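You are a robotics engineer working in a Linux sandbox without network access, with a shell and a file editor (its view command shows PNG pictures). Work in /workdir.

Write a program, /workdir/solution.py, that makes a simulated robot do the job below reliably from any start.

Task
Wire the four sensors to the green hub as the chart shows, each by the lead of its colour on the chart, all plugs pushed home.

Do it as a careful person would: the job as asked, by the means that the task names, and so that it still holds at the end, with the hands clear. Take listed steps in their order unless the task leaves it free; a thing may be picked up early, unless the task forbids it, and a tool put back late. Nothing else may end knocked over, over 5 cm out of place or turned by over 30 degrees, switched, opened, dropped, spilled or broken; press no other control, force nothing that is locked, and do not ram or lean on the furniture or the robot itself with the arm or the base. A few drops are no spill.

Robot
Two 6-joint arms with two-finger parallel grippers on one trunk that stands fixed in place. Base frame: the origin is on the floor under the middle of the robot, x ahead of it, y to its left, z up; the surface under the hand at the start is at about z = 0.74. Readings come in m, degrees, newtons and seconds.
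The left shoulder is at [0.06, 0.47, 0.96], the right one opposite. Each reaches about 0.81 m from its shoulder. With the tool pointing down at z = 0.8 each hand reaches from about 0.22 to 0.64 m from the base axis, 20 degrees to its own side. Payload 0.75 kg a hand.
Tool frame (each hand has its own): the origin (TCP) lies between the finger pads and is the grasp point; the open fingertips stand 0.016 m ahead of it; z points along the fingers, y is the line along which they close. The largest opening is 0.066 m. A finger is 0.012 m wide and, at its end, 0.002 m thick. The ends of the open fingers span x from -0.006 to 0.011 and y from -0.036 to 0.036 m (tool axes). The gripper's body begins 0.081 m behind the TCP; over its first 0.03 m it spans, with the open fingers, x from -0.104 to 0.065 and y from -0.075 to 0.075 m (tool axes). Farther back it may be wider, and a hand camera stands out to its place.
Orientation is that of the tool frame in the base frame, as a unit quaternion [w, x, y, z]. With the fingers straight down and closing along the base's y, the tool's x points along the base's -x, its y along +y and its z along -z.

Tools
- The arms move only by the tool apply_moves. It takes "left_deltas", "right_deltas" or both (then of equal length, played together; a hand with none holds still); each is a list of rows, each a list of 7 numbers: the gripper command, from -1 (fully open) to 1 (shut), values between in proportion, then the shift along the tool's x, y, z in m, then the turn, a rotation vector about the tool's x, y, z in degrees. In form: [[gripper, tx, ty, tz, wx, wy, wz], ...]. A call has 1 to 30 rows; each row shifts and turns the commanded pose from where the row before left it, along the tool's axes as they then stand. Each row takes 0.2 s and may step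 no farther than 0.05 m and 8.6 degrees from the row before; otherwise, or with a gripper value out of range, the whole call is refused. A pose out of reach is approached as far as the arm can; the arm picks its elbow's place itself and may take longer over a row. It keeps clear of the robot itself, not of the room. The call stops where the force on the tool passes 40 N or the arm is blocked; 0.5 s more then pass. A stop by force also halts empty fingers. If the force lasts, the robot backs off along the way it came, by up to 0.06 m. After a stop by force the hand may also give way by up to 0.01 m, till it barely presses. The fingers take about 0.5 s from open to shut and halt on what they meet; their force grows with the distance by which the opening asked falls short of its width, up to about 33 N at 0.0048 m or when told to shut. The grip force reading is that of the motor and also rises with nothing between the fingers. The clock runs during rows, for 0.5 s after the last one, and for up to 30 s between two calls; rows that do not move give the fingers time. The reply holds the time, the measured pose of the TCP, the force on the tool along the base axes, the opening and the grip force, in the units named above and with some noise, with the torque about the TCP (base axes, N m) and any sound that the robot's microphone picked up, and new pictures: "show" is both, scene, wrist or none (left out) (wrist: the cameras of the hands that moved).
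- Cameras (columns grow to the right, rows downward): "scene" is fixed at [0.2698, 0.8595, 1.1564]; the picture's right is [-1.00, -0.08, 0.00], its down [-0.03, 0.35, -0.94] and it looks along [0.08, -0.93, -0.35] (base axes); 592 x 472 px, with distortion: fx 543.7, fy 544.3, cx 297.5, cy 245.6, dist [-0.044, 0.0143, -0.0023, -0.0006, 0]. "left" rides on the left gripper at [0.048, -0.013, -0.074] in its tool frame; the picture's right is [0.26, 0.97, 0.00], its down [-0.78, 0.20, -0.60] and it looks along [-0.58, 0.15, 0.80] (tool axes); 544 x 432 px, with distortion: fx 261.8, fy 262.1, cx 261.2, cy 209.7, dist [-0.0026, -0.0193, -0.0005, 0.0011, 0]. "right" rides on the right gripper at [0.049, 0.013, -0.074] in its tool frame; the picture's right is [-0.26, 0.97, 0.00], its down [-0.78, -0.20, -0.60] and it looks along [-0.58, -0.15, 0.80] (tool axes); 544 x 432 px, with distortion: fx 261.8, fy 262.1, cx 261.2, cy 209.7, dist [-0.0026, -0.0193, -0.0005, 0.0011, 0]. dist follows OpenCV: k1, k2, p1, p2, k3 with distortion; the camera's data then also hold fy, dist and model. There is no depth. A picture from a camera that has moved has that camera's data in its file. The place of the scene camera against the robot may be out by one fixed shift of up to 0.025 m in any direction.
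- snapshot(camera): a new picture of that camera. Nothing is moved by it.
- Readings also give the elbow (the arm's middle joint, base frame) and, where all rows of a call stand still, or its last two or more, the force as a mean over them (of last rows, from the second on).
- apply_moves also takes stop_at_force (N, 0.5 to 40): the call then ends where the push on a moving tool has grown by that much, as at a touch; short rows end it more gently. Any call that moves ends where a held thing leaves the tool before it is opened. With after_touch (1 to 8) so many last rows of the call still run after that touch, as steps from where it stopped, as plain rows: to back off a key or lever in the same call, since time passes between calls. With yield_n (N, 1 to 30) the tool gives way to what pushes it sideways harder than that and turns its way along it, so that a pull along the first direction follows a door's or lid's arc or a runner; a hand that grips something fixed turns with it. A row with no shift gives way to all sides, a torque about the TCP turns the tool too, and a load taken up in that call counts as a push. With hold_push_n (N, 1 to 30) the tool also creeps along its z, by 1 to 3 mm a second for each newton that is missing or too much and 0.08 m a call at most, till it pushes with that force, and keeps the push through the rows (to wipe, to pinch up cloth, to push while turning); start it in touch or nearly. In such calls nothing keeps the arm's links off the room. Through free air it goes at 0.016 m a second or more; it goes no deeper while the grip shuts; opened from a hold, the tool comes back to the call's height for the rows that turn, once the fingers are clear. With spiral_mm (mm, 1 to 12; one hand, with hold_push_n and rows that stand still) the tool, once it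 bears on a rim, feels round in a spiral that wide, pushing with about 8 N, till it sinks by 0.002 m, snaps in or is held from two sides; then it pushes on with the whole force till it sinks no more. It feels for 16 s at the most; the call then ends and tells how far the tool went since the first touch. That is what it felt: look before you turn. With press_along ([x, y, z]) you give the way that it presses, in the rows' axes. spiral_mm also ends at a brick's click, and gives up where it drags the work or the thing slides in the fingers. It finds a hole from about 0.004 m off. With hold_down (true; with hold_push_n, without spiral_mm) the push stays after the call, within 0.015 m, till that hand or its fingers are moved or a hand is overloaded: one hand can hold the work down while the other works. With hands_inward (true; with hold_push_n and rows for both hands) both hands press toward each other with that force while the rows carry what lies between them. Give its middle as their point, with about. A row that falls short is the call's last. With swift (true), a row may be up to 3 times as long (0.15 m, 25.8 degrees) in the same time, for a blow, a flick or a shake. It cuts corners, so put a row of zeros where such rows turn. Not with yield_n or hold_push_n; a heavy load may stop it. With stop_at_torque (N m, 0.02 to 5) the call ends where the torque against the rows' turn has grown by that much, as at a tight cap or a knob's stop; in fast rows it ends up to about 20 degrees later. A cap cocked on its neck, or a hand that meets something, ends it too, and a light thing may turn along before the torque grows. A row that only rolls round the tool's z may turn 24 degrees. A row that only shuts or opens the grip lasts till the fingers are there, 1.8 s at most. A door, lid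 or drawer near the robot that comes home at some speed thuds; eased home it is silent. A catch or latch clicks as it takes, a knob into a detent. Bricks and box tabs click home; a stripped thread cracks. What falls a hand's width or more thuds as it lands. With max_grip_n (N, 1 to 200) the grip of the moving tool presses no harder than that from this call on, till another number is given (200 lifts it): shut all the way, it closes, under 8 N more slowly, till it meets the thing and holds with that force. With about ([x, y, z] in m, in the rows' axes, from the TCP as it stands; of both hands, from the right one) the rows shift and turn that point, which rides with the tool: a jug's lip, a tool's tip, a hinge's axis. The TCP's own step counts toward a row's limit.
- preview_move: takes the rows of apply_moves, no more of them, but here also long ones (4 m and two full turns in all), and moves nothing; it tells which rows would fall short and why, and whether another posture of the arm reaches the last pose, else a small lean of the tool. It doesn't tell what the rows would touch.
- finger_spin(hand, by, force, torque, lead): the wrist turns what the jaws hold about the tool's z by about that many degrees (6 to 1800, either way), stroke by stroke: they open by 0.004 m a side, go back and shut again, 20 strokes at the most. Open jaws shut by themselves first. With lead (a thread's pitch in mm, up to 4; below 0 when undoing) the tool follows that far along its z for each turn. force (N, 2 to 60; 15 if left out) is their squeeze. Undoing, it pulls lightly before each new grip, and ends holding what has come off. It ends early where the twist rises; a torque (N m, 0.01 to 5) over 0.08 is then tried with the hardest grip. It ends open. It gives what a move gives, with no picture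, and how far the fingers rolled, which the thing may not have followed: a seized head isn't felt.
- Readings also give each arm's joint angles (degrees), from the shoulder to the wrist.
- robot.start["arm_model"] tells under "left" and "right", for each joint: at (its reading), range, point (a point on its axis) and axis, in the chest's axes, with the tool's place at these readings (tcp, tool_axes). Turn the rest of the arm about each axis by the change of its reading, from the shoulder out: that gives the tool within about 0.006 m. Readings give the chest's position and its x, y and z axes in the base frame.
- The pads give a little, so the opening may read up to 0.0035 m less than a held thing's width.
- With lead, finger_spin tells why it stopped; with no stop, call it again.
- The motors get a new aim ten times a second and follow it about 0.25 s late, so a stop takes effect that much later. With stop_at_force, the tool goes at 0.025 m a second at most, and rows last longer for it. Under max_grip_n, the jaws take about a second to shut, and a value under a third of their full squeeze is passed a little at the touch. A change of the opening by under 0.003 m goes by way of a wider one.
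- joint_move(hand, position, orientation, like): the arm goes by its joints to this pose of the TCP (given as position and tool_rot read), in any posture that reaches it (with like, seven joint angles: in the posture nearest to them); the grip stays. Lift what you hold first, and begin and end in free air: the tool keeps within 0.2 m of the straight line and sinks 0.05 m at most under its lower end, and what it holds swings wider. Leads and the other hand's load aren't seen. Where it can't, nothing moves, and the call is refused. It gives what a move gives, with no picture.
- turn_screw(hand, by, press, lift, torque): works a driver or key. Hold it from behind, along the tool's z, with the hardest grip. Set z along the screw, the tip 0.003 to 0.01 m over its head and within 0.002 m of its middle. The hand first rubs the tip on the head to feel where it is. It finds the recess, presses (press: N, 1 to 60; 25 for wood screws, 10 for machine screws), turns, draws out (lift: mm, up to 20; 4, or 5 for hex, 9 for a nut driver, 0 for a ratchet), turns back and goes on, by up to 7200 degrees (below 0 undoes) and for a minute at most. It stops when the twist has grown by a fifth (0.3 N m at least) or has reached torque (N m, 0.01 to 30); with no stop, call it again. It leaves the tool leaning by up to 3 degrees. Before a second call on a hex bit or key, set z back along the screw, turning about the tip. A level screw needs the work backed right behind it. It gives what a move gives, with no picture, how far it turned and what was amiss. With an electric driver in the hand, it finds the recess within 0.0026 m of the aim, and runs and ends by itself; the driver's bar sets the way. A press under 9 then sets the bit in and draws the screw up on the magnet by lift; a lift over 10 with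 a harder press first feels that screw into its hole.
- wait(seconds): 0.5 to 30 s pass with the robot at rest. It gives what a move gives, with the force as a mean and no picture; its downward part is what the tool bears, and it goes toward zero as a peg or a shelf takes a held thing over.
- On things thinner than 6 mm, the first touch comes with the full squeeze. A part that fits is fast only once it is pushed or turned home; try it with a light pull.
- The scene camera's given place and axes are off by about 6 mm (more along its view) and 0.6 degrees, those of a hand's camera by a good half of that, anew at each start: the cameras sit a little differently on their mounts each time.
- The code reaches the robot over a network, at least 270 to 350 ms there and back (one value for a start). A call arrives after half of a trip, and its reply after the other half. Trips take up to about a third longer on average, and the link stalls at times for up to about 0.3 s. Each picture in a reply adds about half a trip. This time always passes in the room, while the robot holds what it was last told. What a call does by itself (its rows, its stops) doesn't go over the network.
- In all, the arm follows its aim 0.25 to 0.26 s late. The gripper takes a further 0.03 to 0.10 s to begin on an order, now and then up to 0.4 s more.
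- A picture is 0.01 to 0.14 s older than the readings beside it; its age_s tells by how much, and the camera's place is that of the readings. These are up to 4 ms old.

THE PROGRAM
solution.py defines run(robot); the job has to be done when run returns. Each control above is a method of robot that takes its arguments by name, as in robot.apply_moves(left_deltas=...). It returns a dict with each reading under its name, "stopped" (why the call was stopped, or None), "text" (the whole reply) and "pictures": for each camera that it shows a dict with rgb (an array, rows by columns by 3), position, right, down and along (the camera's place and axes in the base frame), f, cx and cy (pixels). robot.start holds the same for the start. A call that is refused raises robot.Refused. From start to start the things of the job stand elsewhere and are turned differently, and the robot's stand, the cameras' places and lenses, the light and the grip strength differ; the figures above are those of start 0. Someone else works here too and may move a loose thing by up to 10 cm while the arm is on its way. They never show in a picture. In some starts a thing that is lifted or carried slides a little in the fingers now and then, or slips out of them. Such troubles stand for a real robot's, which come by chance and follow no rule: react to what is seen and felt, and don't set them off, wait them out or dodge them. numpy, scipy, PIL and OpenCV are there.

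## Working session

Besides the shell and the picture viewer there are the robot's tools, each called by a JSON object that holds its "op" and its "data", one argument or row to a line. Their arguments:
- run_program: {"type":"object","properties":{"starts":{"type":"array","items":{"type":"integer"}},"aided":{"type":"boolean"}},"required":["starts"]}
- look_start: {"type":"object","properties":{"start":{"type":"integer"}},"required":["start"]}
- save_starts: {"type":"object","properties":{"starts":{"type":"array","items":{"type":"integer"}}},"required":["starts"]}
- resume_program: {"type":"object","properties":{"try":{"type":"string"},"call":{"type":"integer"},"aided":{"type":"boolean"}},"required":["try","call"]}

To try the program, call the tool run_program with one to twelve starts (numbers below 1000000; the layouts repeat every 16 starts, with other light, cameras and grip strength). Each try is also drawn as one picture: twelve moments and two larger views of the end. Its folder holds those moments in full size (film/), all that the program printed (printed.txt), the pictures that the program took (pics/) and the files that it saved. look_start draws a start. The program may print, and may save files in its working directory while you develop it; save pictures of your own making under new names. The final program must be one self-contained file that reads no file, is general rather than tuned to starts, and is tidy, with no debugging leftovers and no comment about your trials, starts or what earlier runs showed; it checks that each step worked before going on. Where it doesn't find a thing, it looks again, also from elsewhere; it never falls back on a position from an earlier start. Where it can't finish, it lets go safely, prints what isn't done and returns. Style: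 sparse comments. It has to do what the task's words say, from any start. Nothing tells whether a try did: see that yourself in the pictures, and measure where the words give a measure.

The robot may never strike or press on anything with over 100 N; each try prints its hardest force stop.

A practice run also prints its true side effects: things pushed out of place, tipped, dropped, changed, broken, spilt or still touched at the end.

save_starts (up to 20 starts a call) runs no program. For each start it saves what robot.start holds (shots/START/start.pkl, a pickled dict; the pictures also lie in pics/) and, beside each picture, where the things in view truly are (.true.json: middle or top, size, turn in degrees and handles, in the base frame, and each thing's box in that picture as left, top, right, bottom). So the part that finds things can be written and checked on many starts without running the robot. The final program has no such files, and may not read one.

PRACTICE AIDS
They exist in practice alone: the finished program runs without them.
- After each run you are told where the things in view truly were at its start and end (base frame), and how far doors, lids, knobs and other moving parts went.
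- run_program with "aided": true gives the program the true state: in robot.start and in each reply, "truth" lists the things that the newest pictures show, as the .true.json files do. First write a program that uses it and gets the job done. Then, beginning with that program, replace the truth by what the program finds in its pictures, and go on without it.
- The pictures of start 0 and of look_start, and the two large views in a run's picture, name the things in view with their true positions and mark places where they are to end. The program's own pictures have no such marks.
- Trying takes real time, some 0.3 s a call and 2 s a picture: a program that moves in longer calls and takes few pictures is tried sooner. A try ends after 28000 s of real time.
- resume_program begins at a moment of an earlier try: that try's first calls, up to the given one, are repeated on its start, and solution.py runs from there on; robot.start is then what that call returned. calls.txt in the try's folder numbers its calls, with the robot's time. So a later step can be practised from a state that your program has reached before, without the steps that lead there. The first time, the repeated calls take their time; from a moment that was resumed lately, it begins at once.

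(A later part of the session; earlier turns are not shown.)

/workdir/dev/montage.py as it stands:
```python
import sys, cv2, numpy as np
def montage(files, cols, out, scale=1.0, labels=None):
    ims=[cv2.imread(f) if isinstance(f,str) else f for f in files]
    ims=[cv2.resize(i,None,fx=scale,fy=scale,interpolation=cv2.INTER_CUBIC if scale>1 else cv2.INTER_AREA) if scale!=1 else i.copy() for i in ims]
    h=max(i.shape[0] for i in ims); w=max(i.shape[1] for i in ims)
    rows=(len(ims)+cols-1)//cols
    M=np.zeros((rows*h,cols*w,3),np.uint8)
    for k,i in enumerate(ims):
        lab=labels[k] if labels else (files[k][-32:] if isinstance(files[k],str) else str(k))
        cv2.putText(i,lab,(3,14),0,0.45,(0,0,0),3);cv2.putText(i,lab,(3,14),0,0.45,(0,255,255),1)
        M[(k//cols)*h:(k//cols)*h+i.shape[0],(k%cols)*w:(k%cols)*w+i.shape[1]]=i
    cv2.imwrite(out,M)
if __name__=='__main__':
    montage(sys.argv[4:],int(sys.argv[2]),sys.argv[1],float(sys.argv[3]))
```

```bash
cd /workdir; cat runs/003_start0/printed.txt | cut -c1-130 | head -9; python3 dev/montage.py out/a.png 3 1 runs/003_start0/pics/0{03,04,05,06,07,08,09,23,24}_left.png; python3 dev/montage.py out/b.png 3 1 runs/003_start0/pics/0{14,15,16,17,18,19}_right.png
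```

```text
t=1.9 right cmd [ 0.33 -0.32  1.02] err [ 4.3  5.9 -1.5] rot [0.3 0.3 0. ] F [10.7  6.4  0.9] w 0.0659 gf 0.2 stop None q [ 29.3  
t=4.7 left cmd [0.4  0.03 0.9 ] err [1.8 3.4 0.9] rot [0.3 0.3 0.5] F [-10.4  15.7   0. ] w 0.0661 gf 0.1 stop None q [53.9 38.4  
t=6.9 left cmd [0.44 0.03 0.82] err [2.4 1.  6.3] rot [-0.2 -0.1  0.3] F [0.7 0.2 4.9] w 0.0661 gf 0.0 stop None q [ 54.3  39.2   
t=8.6 left cmd [0.48 0.03 0.8 ] err [-1.4  0.8  1.9] rot [ 0.3  0.1 -0. ] F [-10.4  11.8   4.5] w 0.0661 gf 0.0 stop None q [ 49.9
t=10.3 left cmd [ 0.49  -0.02   0.795] err [2.1 1.1 1.1] rot [ 0.2 -0.   0. ] F [-9.9 14.1  5. ] w 0.0661 gf 0.1 stop None q [ 51.
t=12.5 left cmd [0.47 0.02 0.79] err [ -0.1   4.1 -18. ] rot [1.2 1.2 0.5] F [ 11.6 -14.3  -7.2] w 0.0661 gf 0.1 stop None q [ 52.
t=14.4 left cmd [0.49 0.12 0.8 ] err [ -5.3  -0.8 -14.4] rot [ 1.2  1.3 -0.7] F [ 10.  -11.3  -7.9] w 0.0661 gf 0.1 stop None q [ 
t=16.1 left cmd [0.5  0.19 0.79] err [ -6.7  -1.  -13.6] rot [ 0.9  1.4 -0.3] F [11.  -9.3 -7. ] w 0.0661 gf 0.1 stop None q [ 38.
t=18.3 left cmd [0.52 0.19 0.87] err [-0.2 -0.6  2.1] rot [-0.  -0.1  0.2] F [-17.1  10.1  -0.9] w 0.0661 gf 0.0 stop None q [31.4[ WARN:0@0.012] global loadsave.cpp:275 findDecoder imread_('runs/003_start0/pics/004_left.png'): can't open/read file: check file path/integrity
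[ WARN:0@0.031] global loadsave.cpp:275 findDecoder imread_('runs/003_start0/pics/008_left.png'): can't open/read file: check file path/integrity
[ WARN:0@0.037] global loadsave.cpp:275 findDecoder imread_('runs/003_start0/pics/023_left.png'): can't open/read file: check file path/integrity
[ WARN:0@0.037] global loadsave.cpp:275 findDecoder imread_('runs/003_start0/pics/024_left.png'): can't open/read file: check file path/integrity
Traceback (most recent call last):
  File "/workdir/dev/montage.py", line 14, in <module>
    montage(sys.argv[4:],int(sys.argv[2]),sys.argv[1],float(sys.argv[3]))
    ~~~~~~~^^^^^^^^^^^^^^^^^^^^^^^^^^^^^^^^^^^^^^^^^^^^^^^^^^^^^^^^^^^^^^
  File "/workdir/dev/montage.py", line 4, in montage
    ims=[cv2.resize(i,None,fx=scale,fy=scale,interpolation=cv2.INTER_CUBIC if scale>1 else cv2.INTER_AREA) if scale!=1 else i.copy() for i in ims]
                                                                                                                            ^^^^^^
AttributeError: 'NoneType' object has no attribute 'copy'
[ WARN:0@0.006] global loadsave.cpp:275 findDecoder imread_('runs/003_start0/pics/014_right.png'): can't open/read file: check file path/integrity
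[ WARN:0@0.006] global loadsave.cpp:275 findDecoder imread_('runs/003_start0/pics/015_right.png'): can't open/read file: check file path/integrity
[ WARN:0@0.006] global loadsave.cpp:275 findDecoder imread_('runs/003_start0/pics/016_right.png'): can't open/read file: check file path/integrity
Traceback (most recent call last):
  File "/workdir/dev/montage.py", line 14, in <module>
    montage(sys.argv[4:],int(sys.argv[2]),sys.argv[1],float(sys.argv[3]))
    ~~~~~~~^^^^^^^^^^^^^^^^^^^^^^^^^^^^^^^^^^^^^^^^^^^^^^^^^^^^^^^^^^^^^^
  File "/workdir/dev/montage.py", line 4, in montage
    ims=[cv2.resize(i,None,fx=scale,fy=scale,interpolation=cv2.INTER_CUBIC if scale>1 else cv2.INTER_AREA) if scale!=1 else i.copy() for i in ims]
                                                                                                                            ^^^^^^
AttributeError: 'NoneType' object has no attribute 'copy'
```

View /workdir/out/a.png

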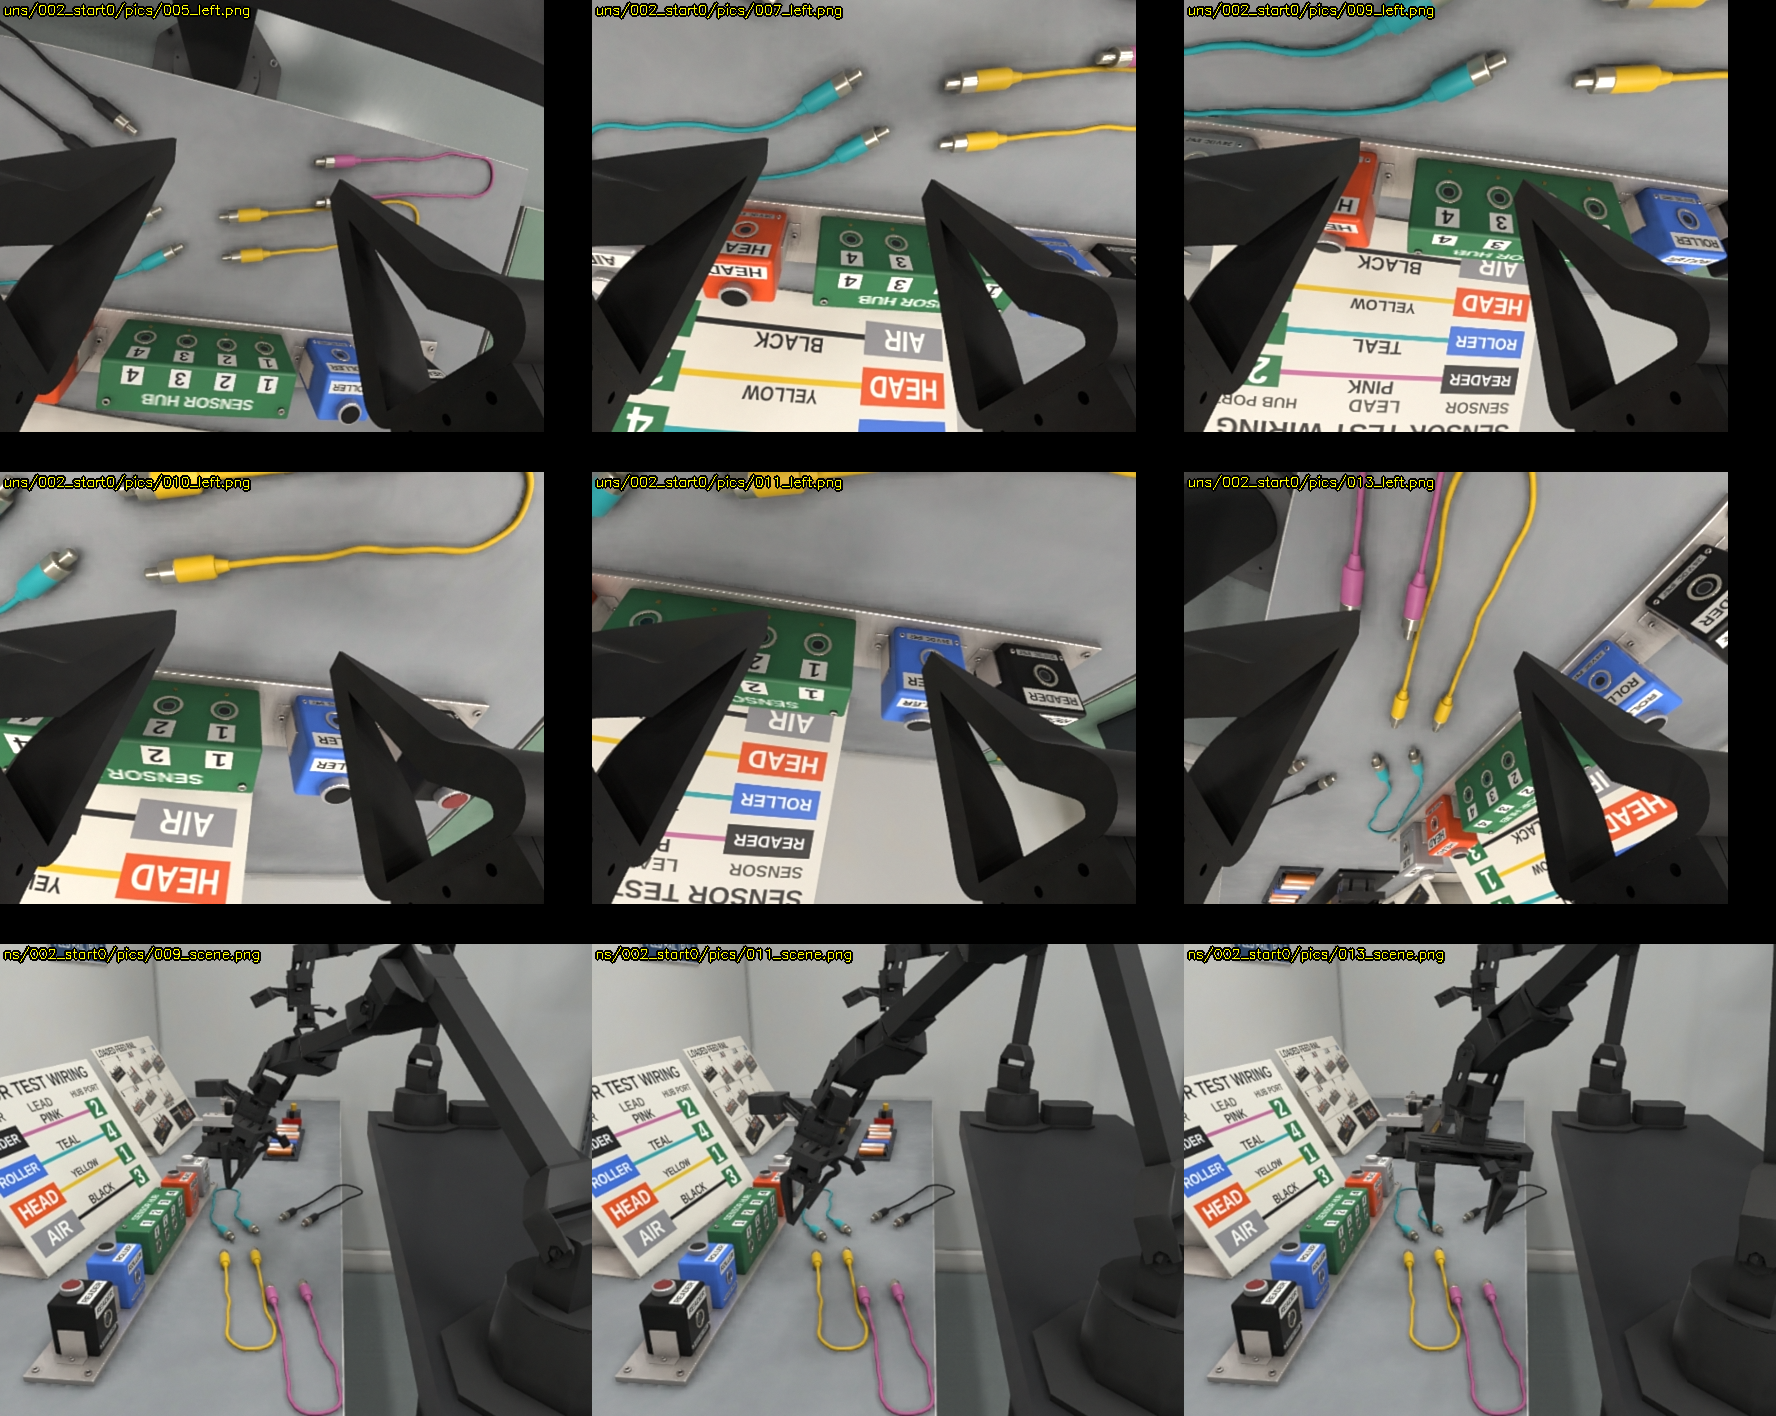

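View /workdir/out/b.png

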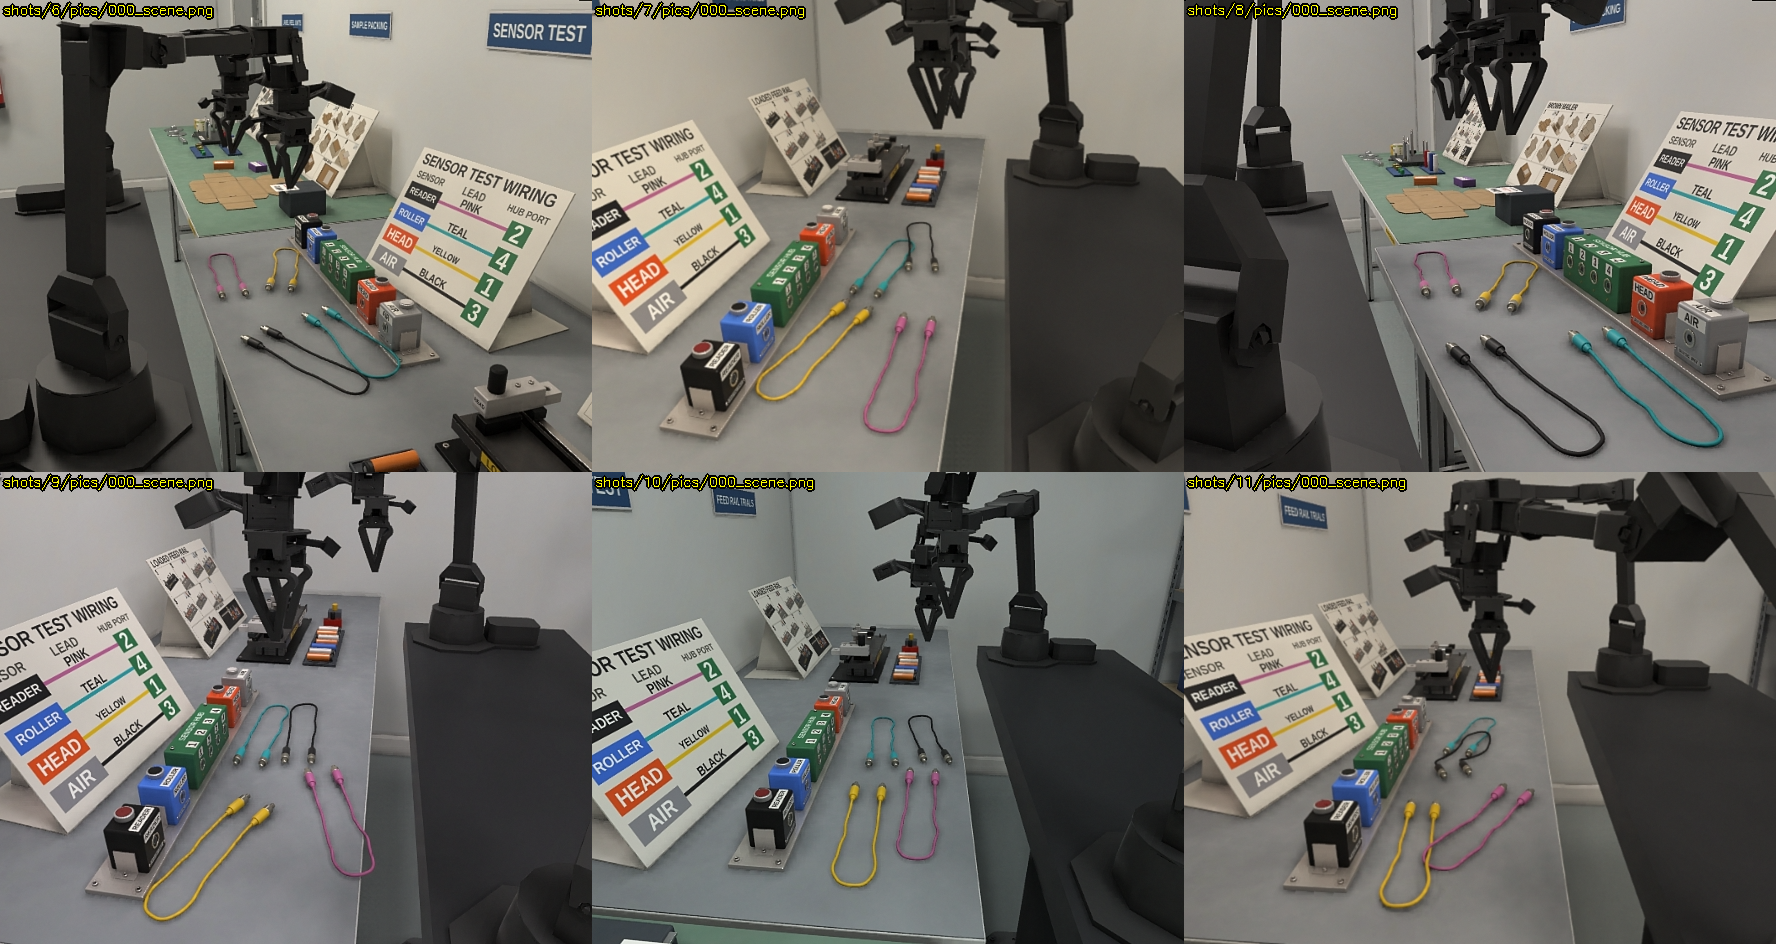

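```bash
cd /workdir; rm -f out/*.png; ls runs/003_start0/pics | tr '\n' ' '; cat > /tmp/m.py <<'E'
import sys; sys.path.insert(0,'dev')
from montage import *
import pickle
l=pickle.load(open('runs/003_start0/log.pkl','rb'))
ims=[]
for r in l:
    c=[k for k in r['pictures'] if k!='scene'][0]
    ims.append(r['pictures'][c]['rgb'][::-1,::-1,::-1].copy())
idx=[2,3,5,6,7,8,12,13,14,15,19,20]
montage([ims[i] for i in idx],3,'out/a.png',1,[str(i) for i in idx])
E
python3 /tmp/m.py
```

```text
000_left.json 000_left.png 000_right.json 000_right.png 000_scene.json 000_scene.png 002_left.json 002_left.png 003_left.json 003_left.png 005_left.json 005_left.png 006_left.json 006_left.png 007_left.json 007_left.png 009_left.json 009_left.png 010_left.json 010_left.png 011_left.json 011_left.png 013_left.json 013_left.png 014_left.json 014_left.png 017_right.json 017_right.png 018_right.json 018_right.png 019_right.json 019_right.png 021_right.json 021_right.png 022_right.json 022_right.png 023_right.json 023_right.png 025_right.json 025_right.png 026_right.json 026_right.png 029_left.json 029_left.png 029_scene.json 029_scene.png 030_left.json 030_left.png 030_scene.json 030_scene.png 031_left.json 031_left.png 031_scene.json 031_scene.png 
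```

View /workdir/out/a.png

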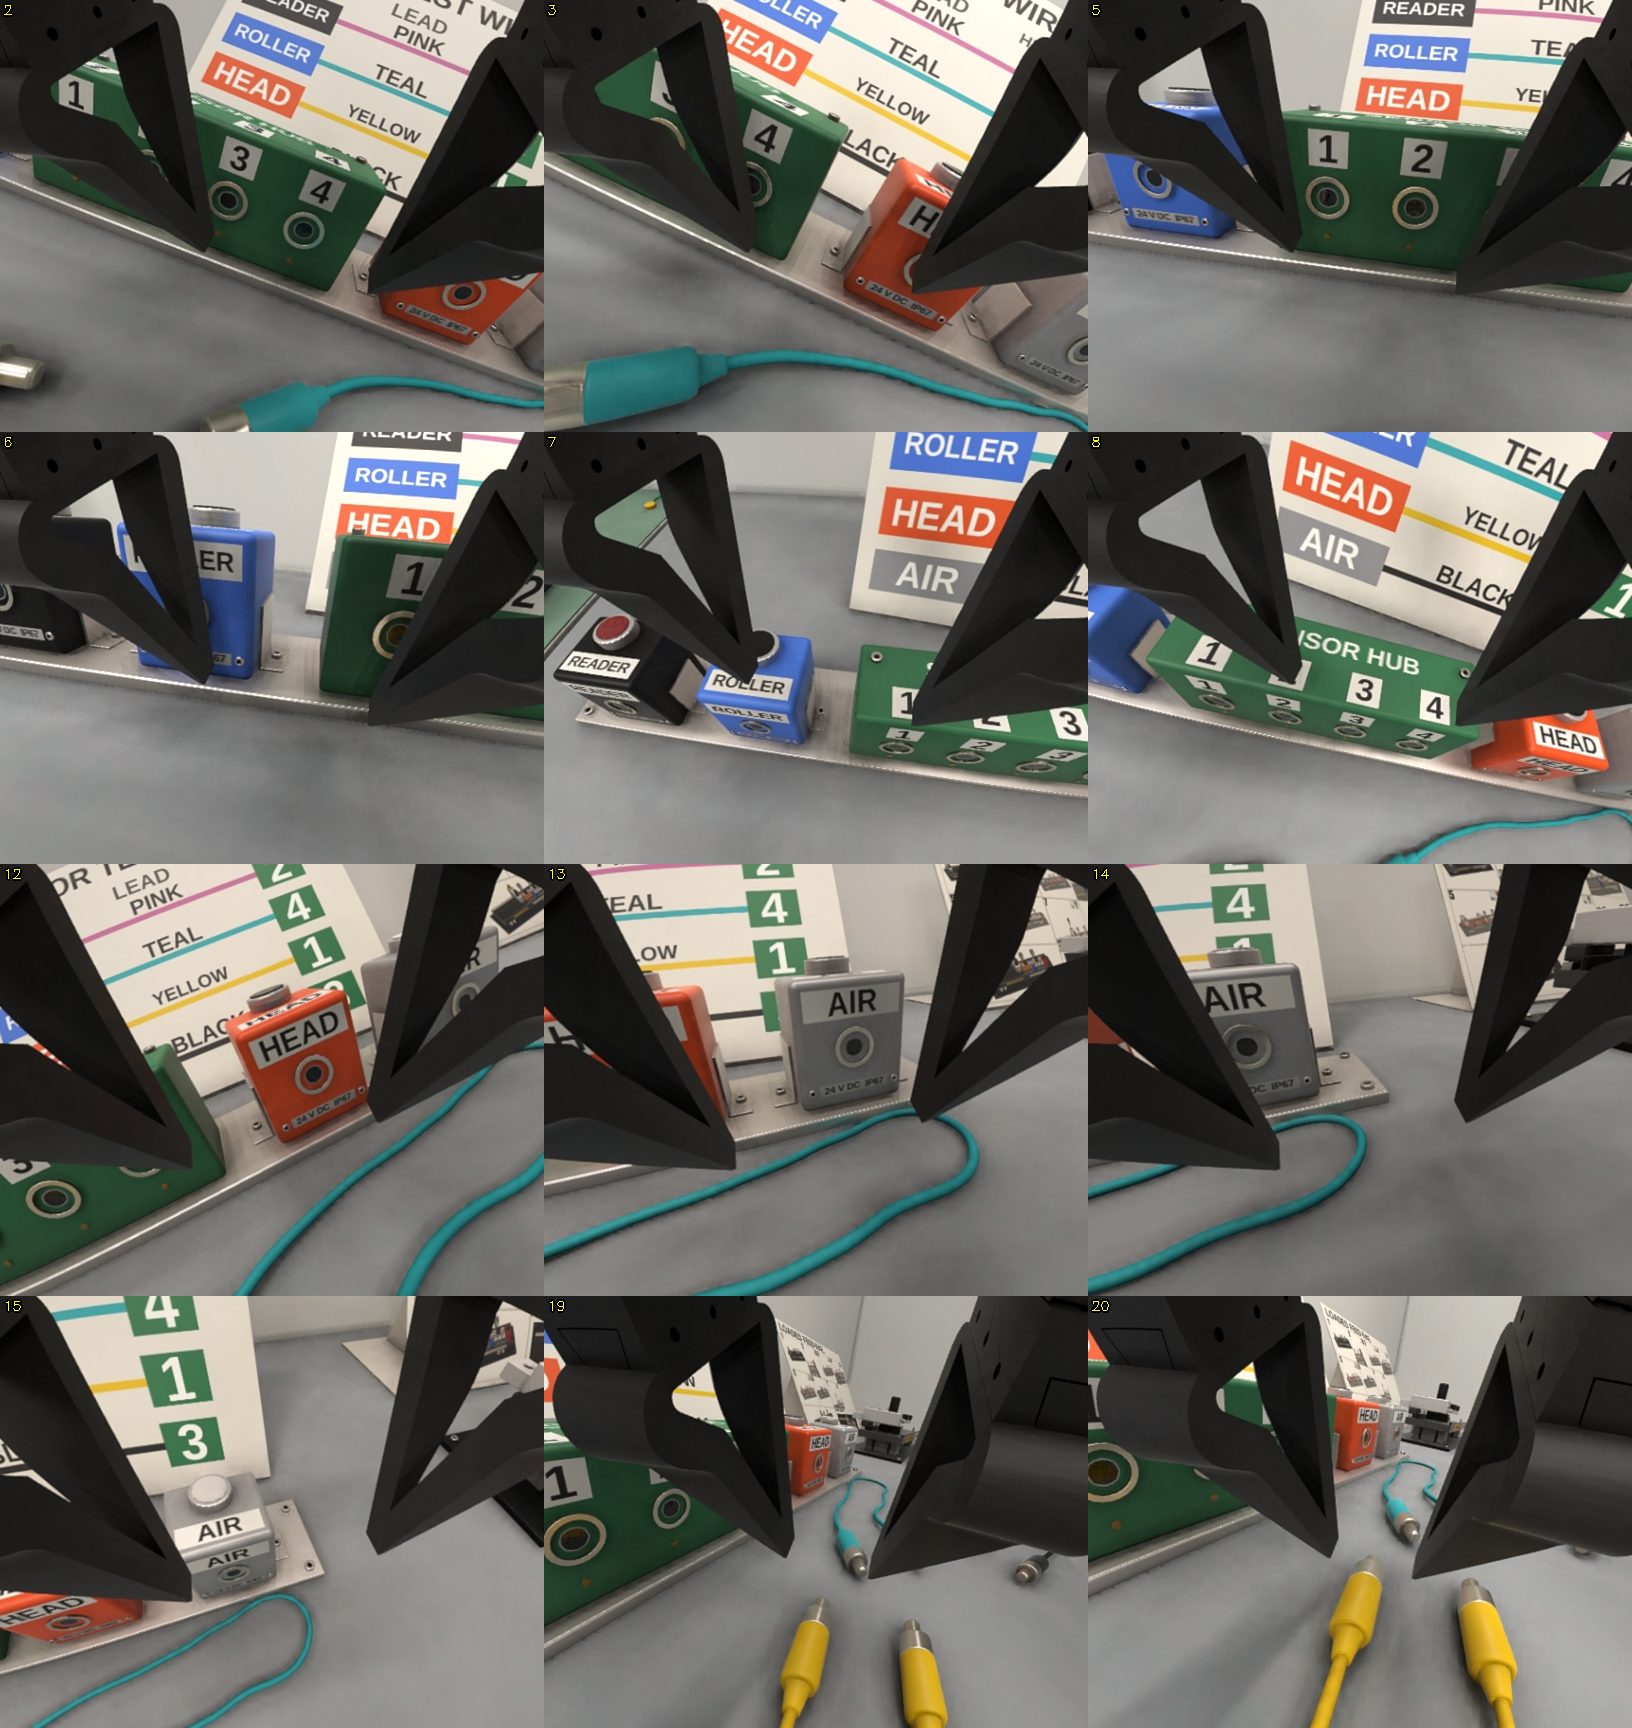

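```bash
cd /workdir; cat > /tmp/m.py <<'E'
import sys; sys.path.insert(0,'dev')
from montage import *
import pickle
l=pickle.load(open('runs/003_start0/log.pkl','rb'))
for i,r in enumerate(l):
    print(i,[t['centre'] for t in r['truth'] if t['name']=='teal plug'], end='; ')
ims=[]
for r in l:
    c=[k for k in r['pictures'] if k!='scene'][0]
    ims.append(r['pictures'][c]['rgb'][:,:,::-1].copy())
def grid(im,x0,y0,w,h,s):
    c=cv2.resize(im[y0:y0+h,x0:x0+w],None,fx=s,fy=s,interpolation=cv2.INTER_CUBIC)
    for x in range((x0+19)//20*20,x0+w,20):
        X=int((x-x0+.5)*s); cv2.line(c,(X,0),(X,6),(0,255,255),1); cv2.putText(c,str(x),(X-10,28),0,0.35,(0,255,255))
    for y in range((y0+19)//20*20,y0+h,20):
        Y=int((y-y0+.5)*s); cv2.line(c,(0,Y),(6,Y),(0,255,255),1); cv2.putText(c,str(y),(8,Y+4),0,0.35,(0,255,255))
    return c
montage([grid(ims[5],180,160,180,180,4),grid(ims[13],150,160,180,180,4),grid(ims[3],340,0,204,100,3)[::-1,::-1]],3,'out/a.png',1,['','',''])
E
python3 /tmp/m.py
```

```text
0 [[0.409, -0.006, 0.748], [0.447, 0.023, 0.748]]; 1 [[0.409, -0.006, 0.748], [0.447, 0.023, 0.748]]; 2 [[0.409, -0.006, 0.748], [0.447, 0.023, 0.748]]; 3 [[0.409, -0.006, 0.748], [0.447, 0.023, 0.748]]; 4 [[0.409, -0.006, 0.748], [0.445, 0.027, 0.748]]; 5 [[0.409, -0.006, 0.748], [0.443, 0.029, 0.748]]; 6 [[0.409, -0.006, 0.748], [0.443, 0.029, 0.748]]; 7 [[0.409, -0.006, 0.748], [0.443, 0.029, 0.748]]; 8 [[0.409, -0.006, 0.748], [0.443, 0.029, 0.748]]; 9 [[0.409, -0.006, 0.748], [0.443, 0.029, 0.748]]; 10 [[0.409, -0.006, 0.748], [0.443, 0.029, 0.748]]; 11 [[0.409, -0.006, 0.748], [0.443, 0.029, 0.748]]; 12 [[0.409, -0.006, 0.748], [0.443, 0.029, 0.748]]; 13 [[0.409, -0.006, 0.748], [0.443, 0.029, 0.748]]; 14 [[0.409, -0.006, 0.748], [0.443, 0.029, 0.748]]; 15 [[0.409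, -0.006, 0.748], [0.443, 0.029, 0.748]]; 16 [[0.409, -0.006, 0.748], [0.443, 0.029, 0.748]]; 17 [[0.409, -0.006, 0.748], [0.443, 0.029, 0.748]]; 18 [[0.409, -0.006, 0.748], [0.443, 0.029, 0.748]]; 19 [[0.409, -0.006, 0.748], [0.443, 0.029, 0.748]]; 20 [[0.409, -0.006, 0.748], [0.443, 0.029, 0.748]]; 
```

View /workdir/out/a.png

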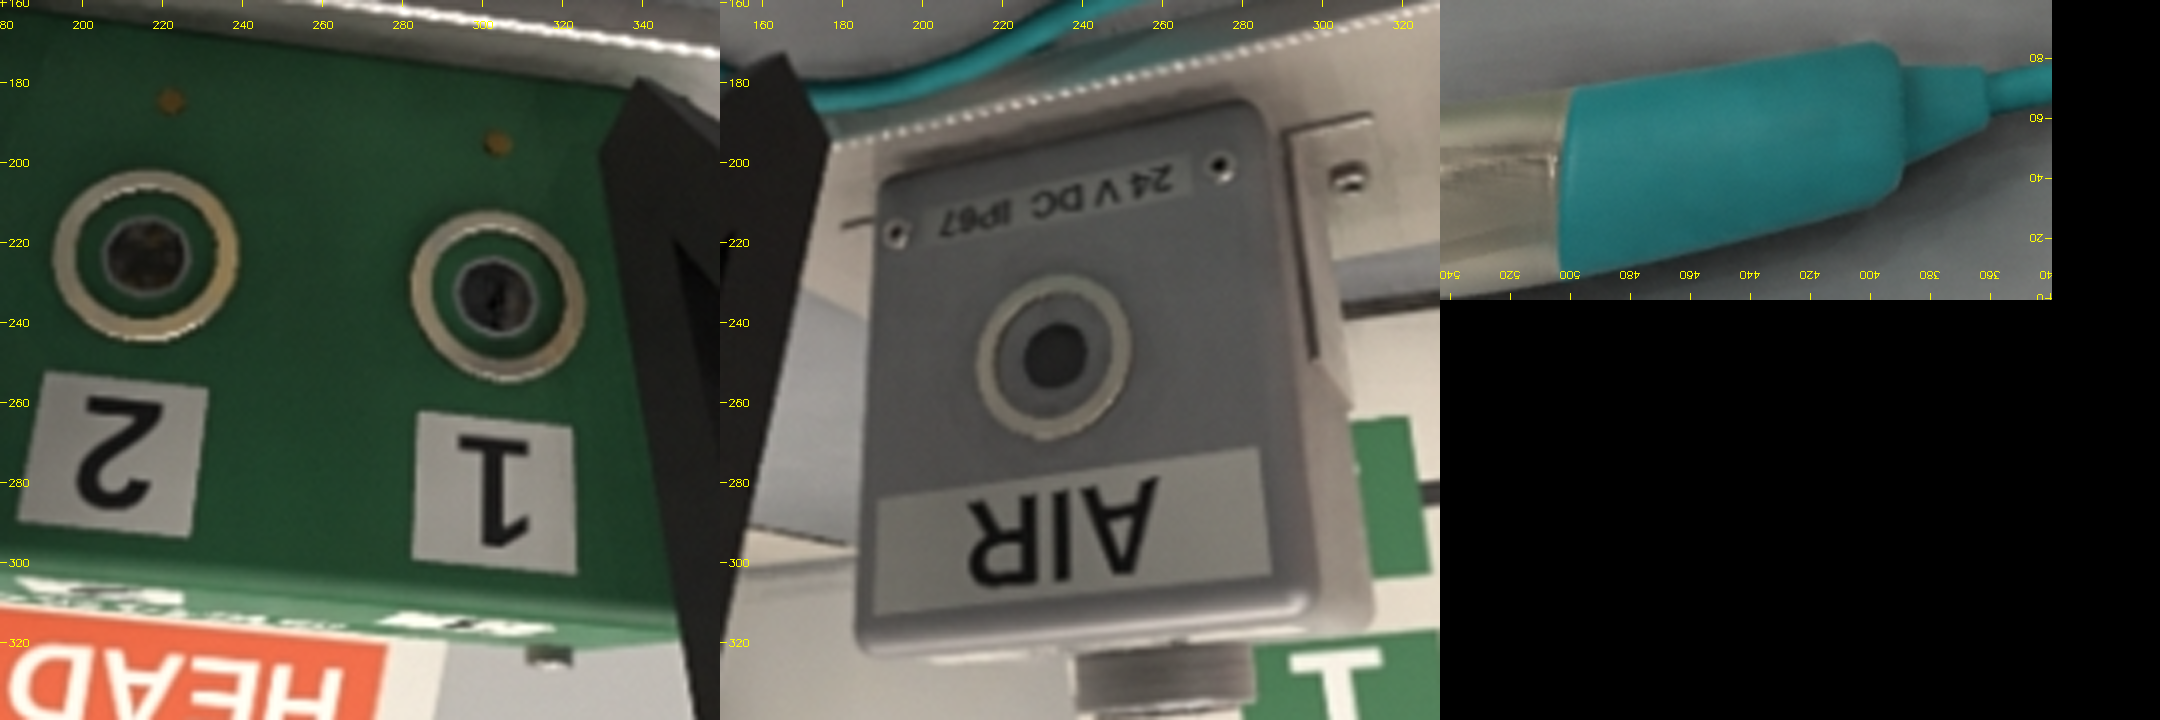

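```bash
cd /workdir; cat > dev/cam.py <<'E'
class View:
    """A picture with its camera; R's columns are right, down and along."""
    def __init__(s, pic):
        s.rgb = np.ascontiguousarray(pic['rgb'])
        s.h, s.w = s.rgb.shape[:2]
        s.p = np.array(pic['position'], float)
        s.R = Rot.from_matrix(np.column_stack([pic['right'], pic['down'], pic['along']])).as_matrix()
        s.K = np.array([[pic['f'], 0, pic['cx']], [0, pic.get('fy', pic['f']), pic['cy']], [0, 0, 1.]])
        s.dist = np.array(pic.get('dist', np.zeros(5)), float)
    def pix(s, C):
        z = np.maximum(C[..., 2], 1e-3)
        x, y = np.clip(C[..., 0] / z, -1.7, 1.7), np.clip(C[..., 1] / z, -1.7, 1.7)
        k1, k2, p1, p2, k3 = s.dist
        r2 = np.minimum(x * x + y * y, 2.2)
        g = 1 + r2 * (k1 + r2 * (k2 + r2 * k3))
        u = x * g + 2 * p1 * x * y + p2 * (r2 + 2 * x * x)
        v = y * g + p1 * (r2 + 2 * y * y) + 2 * p2 * x * y
        return np.stack([s.K[0, 0] * u + s.K[0, 2], s.K[1, 1] * v + s.K[1, 2]], -1)
    def project(s, P):
        return s.pix((np.asarray(P) - s.p) @ s.R)
    def rays(s, uv):
        n = cv2.undistortPoints(np.asarray(uv, float).reshape(-1, 1, 2), s.K, s.dist)[:, 0]
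        return np.c_[n, np.ones(len(n))] @ s.R.T
    def on_level(s, uv, z):
        d = s.rays(uv)
        return s.p + d * ((z - s.p[2]) / d[:, 2])[:, None]
E
cat > /tmp/tri.py <<'E'
exec(open('dev/base.py').read()); exec(open('dev/cam.py').read())
from scipy.optimize import least_squares
l=pickle.load(open('runs/003_start0/log.pkl','rb'))
V=[View([p for k,p in r['pictures'].items() if k!='scene'][0]) for r in l]
obs={2:dict(p3=(228,201),p4=(304,229),H=(463,293)),5:dict(RO=(65,177),p1=(239,198),p2=(327,207)),6:dict(p1=(397,204)),
7:dict(RE=(78,276),RO=(212,295),p1=(354,316),p2=(421,325),p3=(492,335)),8:dict(p1=(130,270),p2=(197,285),p3=(264,300),p4=(324,314),H=(446,340)),
12:dict(H=(313,210),p3=(53,335),A=(466,135)),13:dict(A=(310,183)),14:dict(A=(158,183)),15:dict(H=(65,327),A=(235,278)),19:dict(p1=(31,244),p2=(127,211))}
for n in ['RE','RO','p1','p2','p3','p4','H','A']:
    o=[(V[i],np.array([543,431])-d[n]) for i,d in obs.items() if n in d]
    f=lambda X: np.concatenate([v.project(X)-u for v,u in o]+[[0.]])
    r=least_squares(f,[.56,0,.78]); print(n,np.round(r.x,4),np.round(r.fun))
# plug residuals
for i in (19,20):
    print([ (t['name'],np.round(np.array([543,431])-V[i].project(t['centre']))) for t in l[i]['truth'] if 'plug' in t['name'] and t['name'][0] in 'yt'])
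E
python3 /tmp/tri.py
```

```text
RE [0.7421 0.9372 0.1128] [-0. -0.  0.]
RO [0.5262 0.2384 0.7778] [-1.  0.  1. -1.  0.]
p1 [0.5271 0.1457 0.7804] [ 1.  3.  7. -1.  0.  1.  3.  5. -9.  0.  0.]
p2 [0.5276 0.1031 0.7807] [ 4.  1. -3.  0.  1.  4. -4. -2.  0.]
p3 [0.5176 0.0702 0.7906] [ 19.  18.  -3. -11.  18.  -5. -27.  17.   0.]
p4 [0.5258 0.018  0.7835] [ 1.  0. -1. -0.  0.]
H [ 0.5195 -0.0643  0.7885] [14.  6.  3. -9. -5. 16. -6. -5.  0.]
A [ 0.5129 -0.1574  0.786 ] [ 10.   6.  -2.   3.  -9.  -2.   5. -12.   0.]
[('teal plug', array([365., 252.])), ('teal plug', array([310., 257.])), ('yellow plug', array([382., 388.])), ('yellow plug', array([268., 357.]))]
[('teal plug', array([373., 220.])), ('teal plug', array([316., 222.])), ('yellow plug', array([400., 337.])), ('yellow plug', array([273., 305.]))]
```

```bash
cd /workdir; cat > dev/calib.py <<'E'
exec(open('dev/base.py').read()); exec(open('dev/cam.py').read())
import sys; sys.path.insert(0,'dev')
from montage import montage
from scipy.optimize import least_squares
from scipy.ndimage import map_coordinates
l=pickle.load(open('runs/003_start0/log.pkl','rb'))
V=[View([p for k,p in r['pictures'].items() if k!='scene'][0]) for r in l]
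obs={2:dict(p3=(228,201),p4=(304,229),H=(463,293)),5:dict(RO=(65,177),p1=(239,198),p2=(327,207)),6:dict(p1=(397,204)),
7:dict(RE=(78,276),RO=(212,295),p1=(354,316),p2=(421,325),p3=(492,335)),8:dict(p1=(130,270),p2=(197,285),p3=(264,300),p4=(324,314),H=(446,340)),
12:dict(H=(313,210),p3=(53,335),A=(466,135)),13:dict(A=(310,183)),14:dict(A=(158,183)),15:dict(H=(65,327),A=(235,278)),19:dict(p1=(31,244),p2=(127,211))}
Y=dict(RE=.248,RO=.155,p1=.063,p2=.021,p3=-.021,p4=-.063,H=-.155,A=-.248)
O=np.array([.527,.083,.781]); Rr=Rot.from_euler('z',-1,degrees=True).as_matrix()
def ortho(v,plane,val):
    ys=np.arange(.31,-.31,-.0004)
    if plane=='front':
        zs=np.arange(.05,-.045,-.0004); P=np.stack(np.broadcast_arrays(val,ys[None],zs[:,None]),-1)
    else:
        xs=np.arange(.07,-.01,-.0004); P=np.stack(np.broadcast_arrays(xs[:,None],ys[None],val),-1)
    uv=v.project(P@Rr.T+O).astype(np.float32)
    im=cv2.remap(v.rgb[:,:,::-1],uv[...,0],uv[...,1],cv2.INTER_CUBIC)
    for y in np.arange(.3,-.31,-.05):
        X=int(round((.31-y)/.0004)); cv2.line(im,(X,0),(X,8),(0,255,255)); cv2.putText(im,f'{y:.2f}',(X-15,22),0,.35,(0,255,255))
    for k in range(0,im.shape[0],25): cv2.line(im,(0,k),(8,k),(0,255,255))
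    return im
if __name__=='__main__':
  ims=[]
  for i,pl,val in [(5,'front',0),(12,'front',0),(7,'front',0),(7,'top',.036),(8,'top',.036),(15,'top',.036)]:
    v=V[i]; p0,R0=v.p.copy(),v.R.copy()
    def f(x):
        v.p=p0+x[:3]; v.R=Rot.from_rotvec(x[3:]).as_matrix()@R0
        return np.r_[np.concatenate([v.project(O+Rr@[0,Y[n],0])-(np.array([543,431])-u) for n,u in obs[i].items()]),x[:3]/.005,x[3:]/.04]
    r=least_squares(f,np.zeros(6)); f(r.x); print(i,np.round(r.x[:3]*1e3,1),np.round(np.degrees(r.x[3:]),1),np.round(r.fun[:-6]))
    ims.append(ortho(v,pl,val))
  montage(ims,1,'out/a.png',1,['']*9)
E
python3 dev/calib.py
```

```text
5 [ 5.5  1.6 -1.6] [ 1.6 -0.2 -0.4] [ 0. -0. -0.  1.  0. -1.]
12 [ 19.2 -21.5  -9.2] [-1.2 -0.1  2.3] [-1.  1. -0. -0.  1. -1.]
7 [0.9 4.3 0.4] [-0.7 -0.6 -1.9] [-1.  0.  1. -0.  0.  0. -1. -0.  1.  0.]
7 [-0.   0.6  0. ] [-0.1  0.  -0. ] [-0.  0.  1. -0.  0.  0. -1. -0.  1.  1.]
8 [0.1 1.7 1.2] [ 0.8 -0.3 -1.7] [ 0.  0. -1. -0.  1.  0. -0.  0. -0. -0.]
15 [  7.8   4.7 -15.2] [-3.1 -0.   0.5] [-1. -0.  1. -0.]
```

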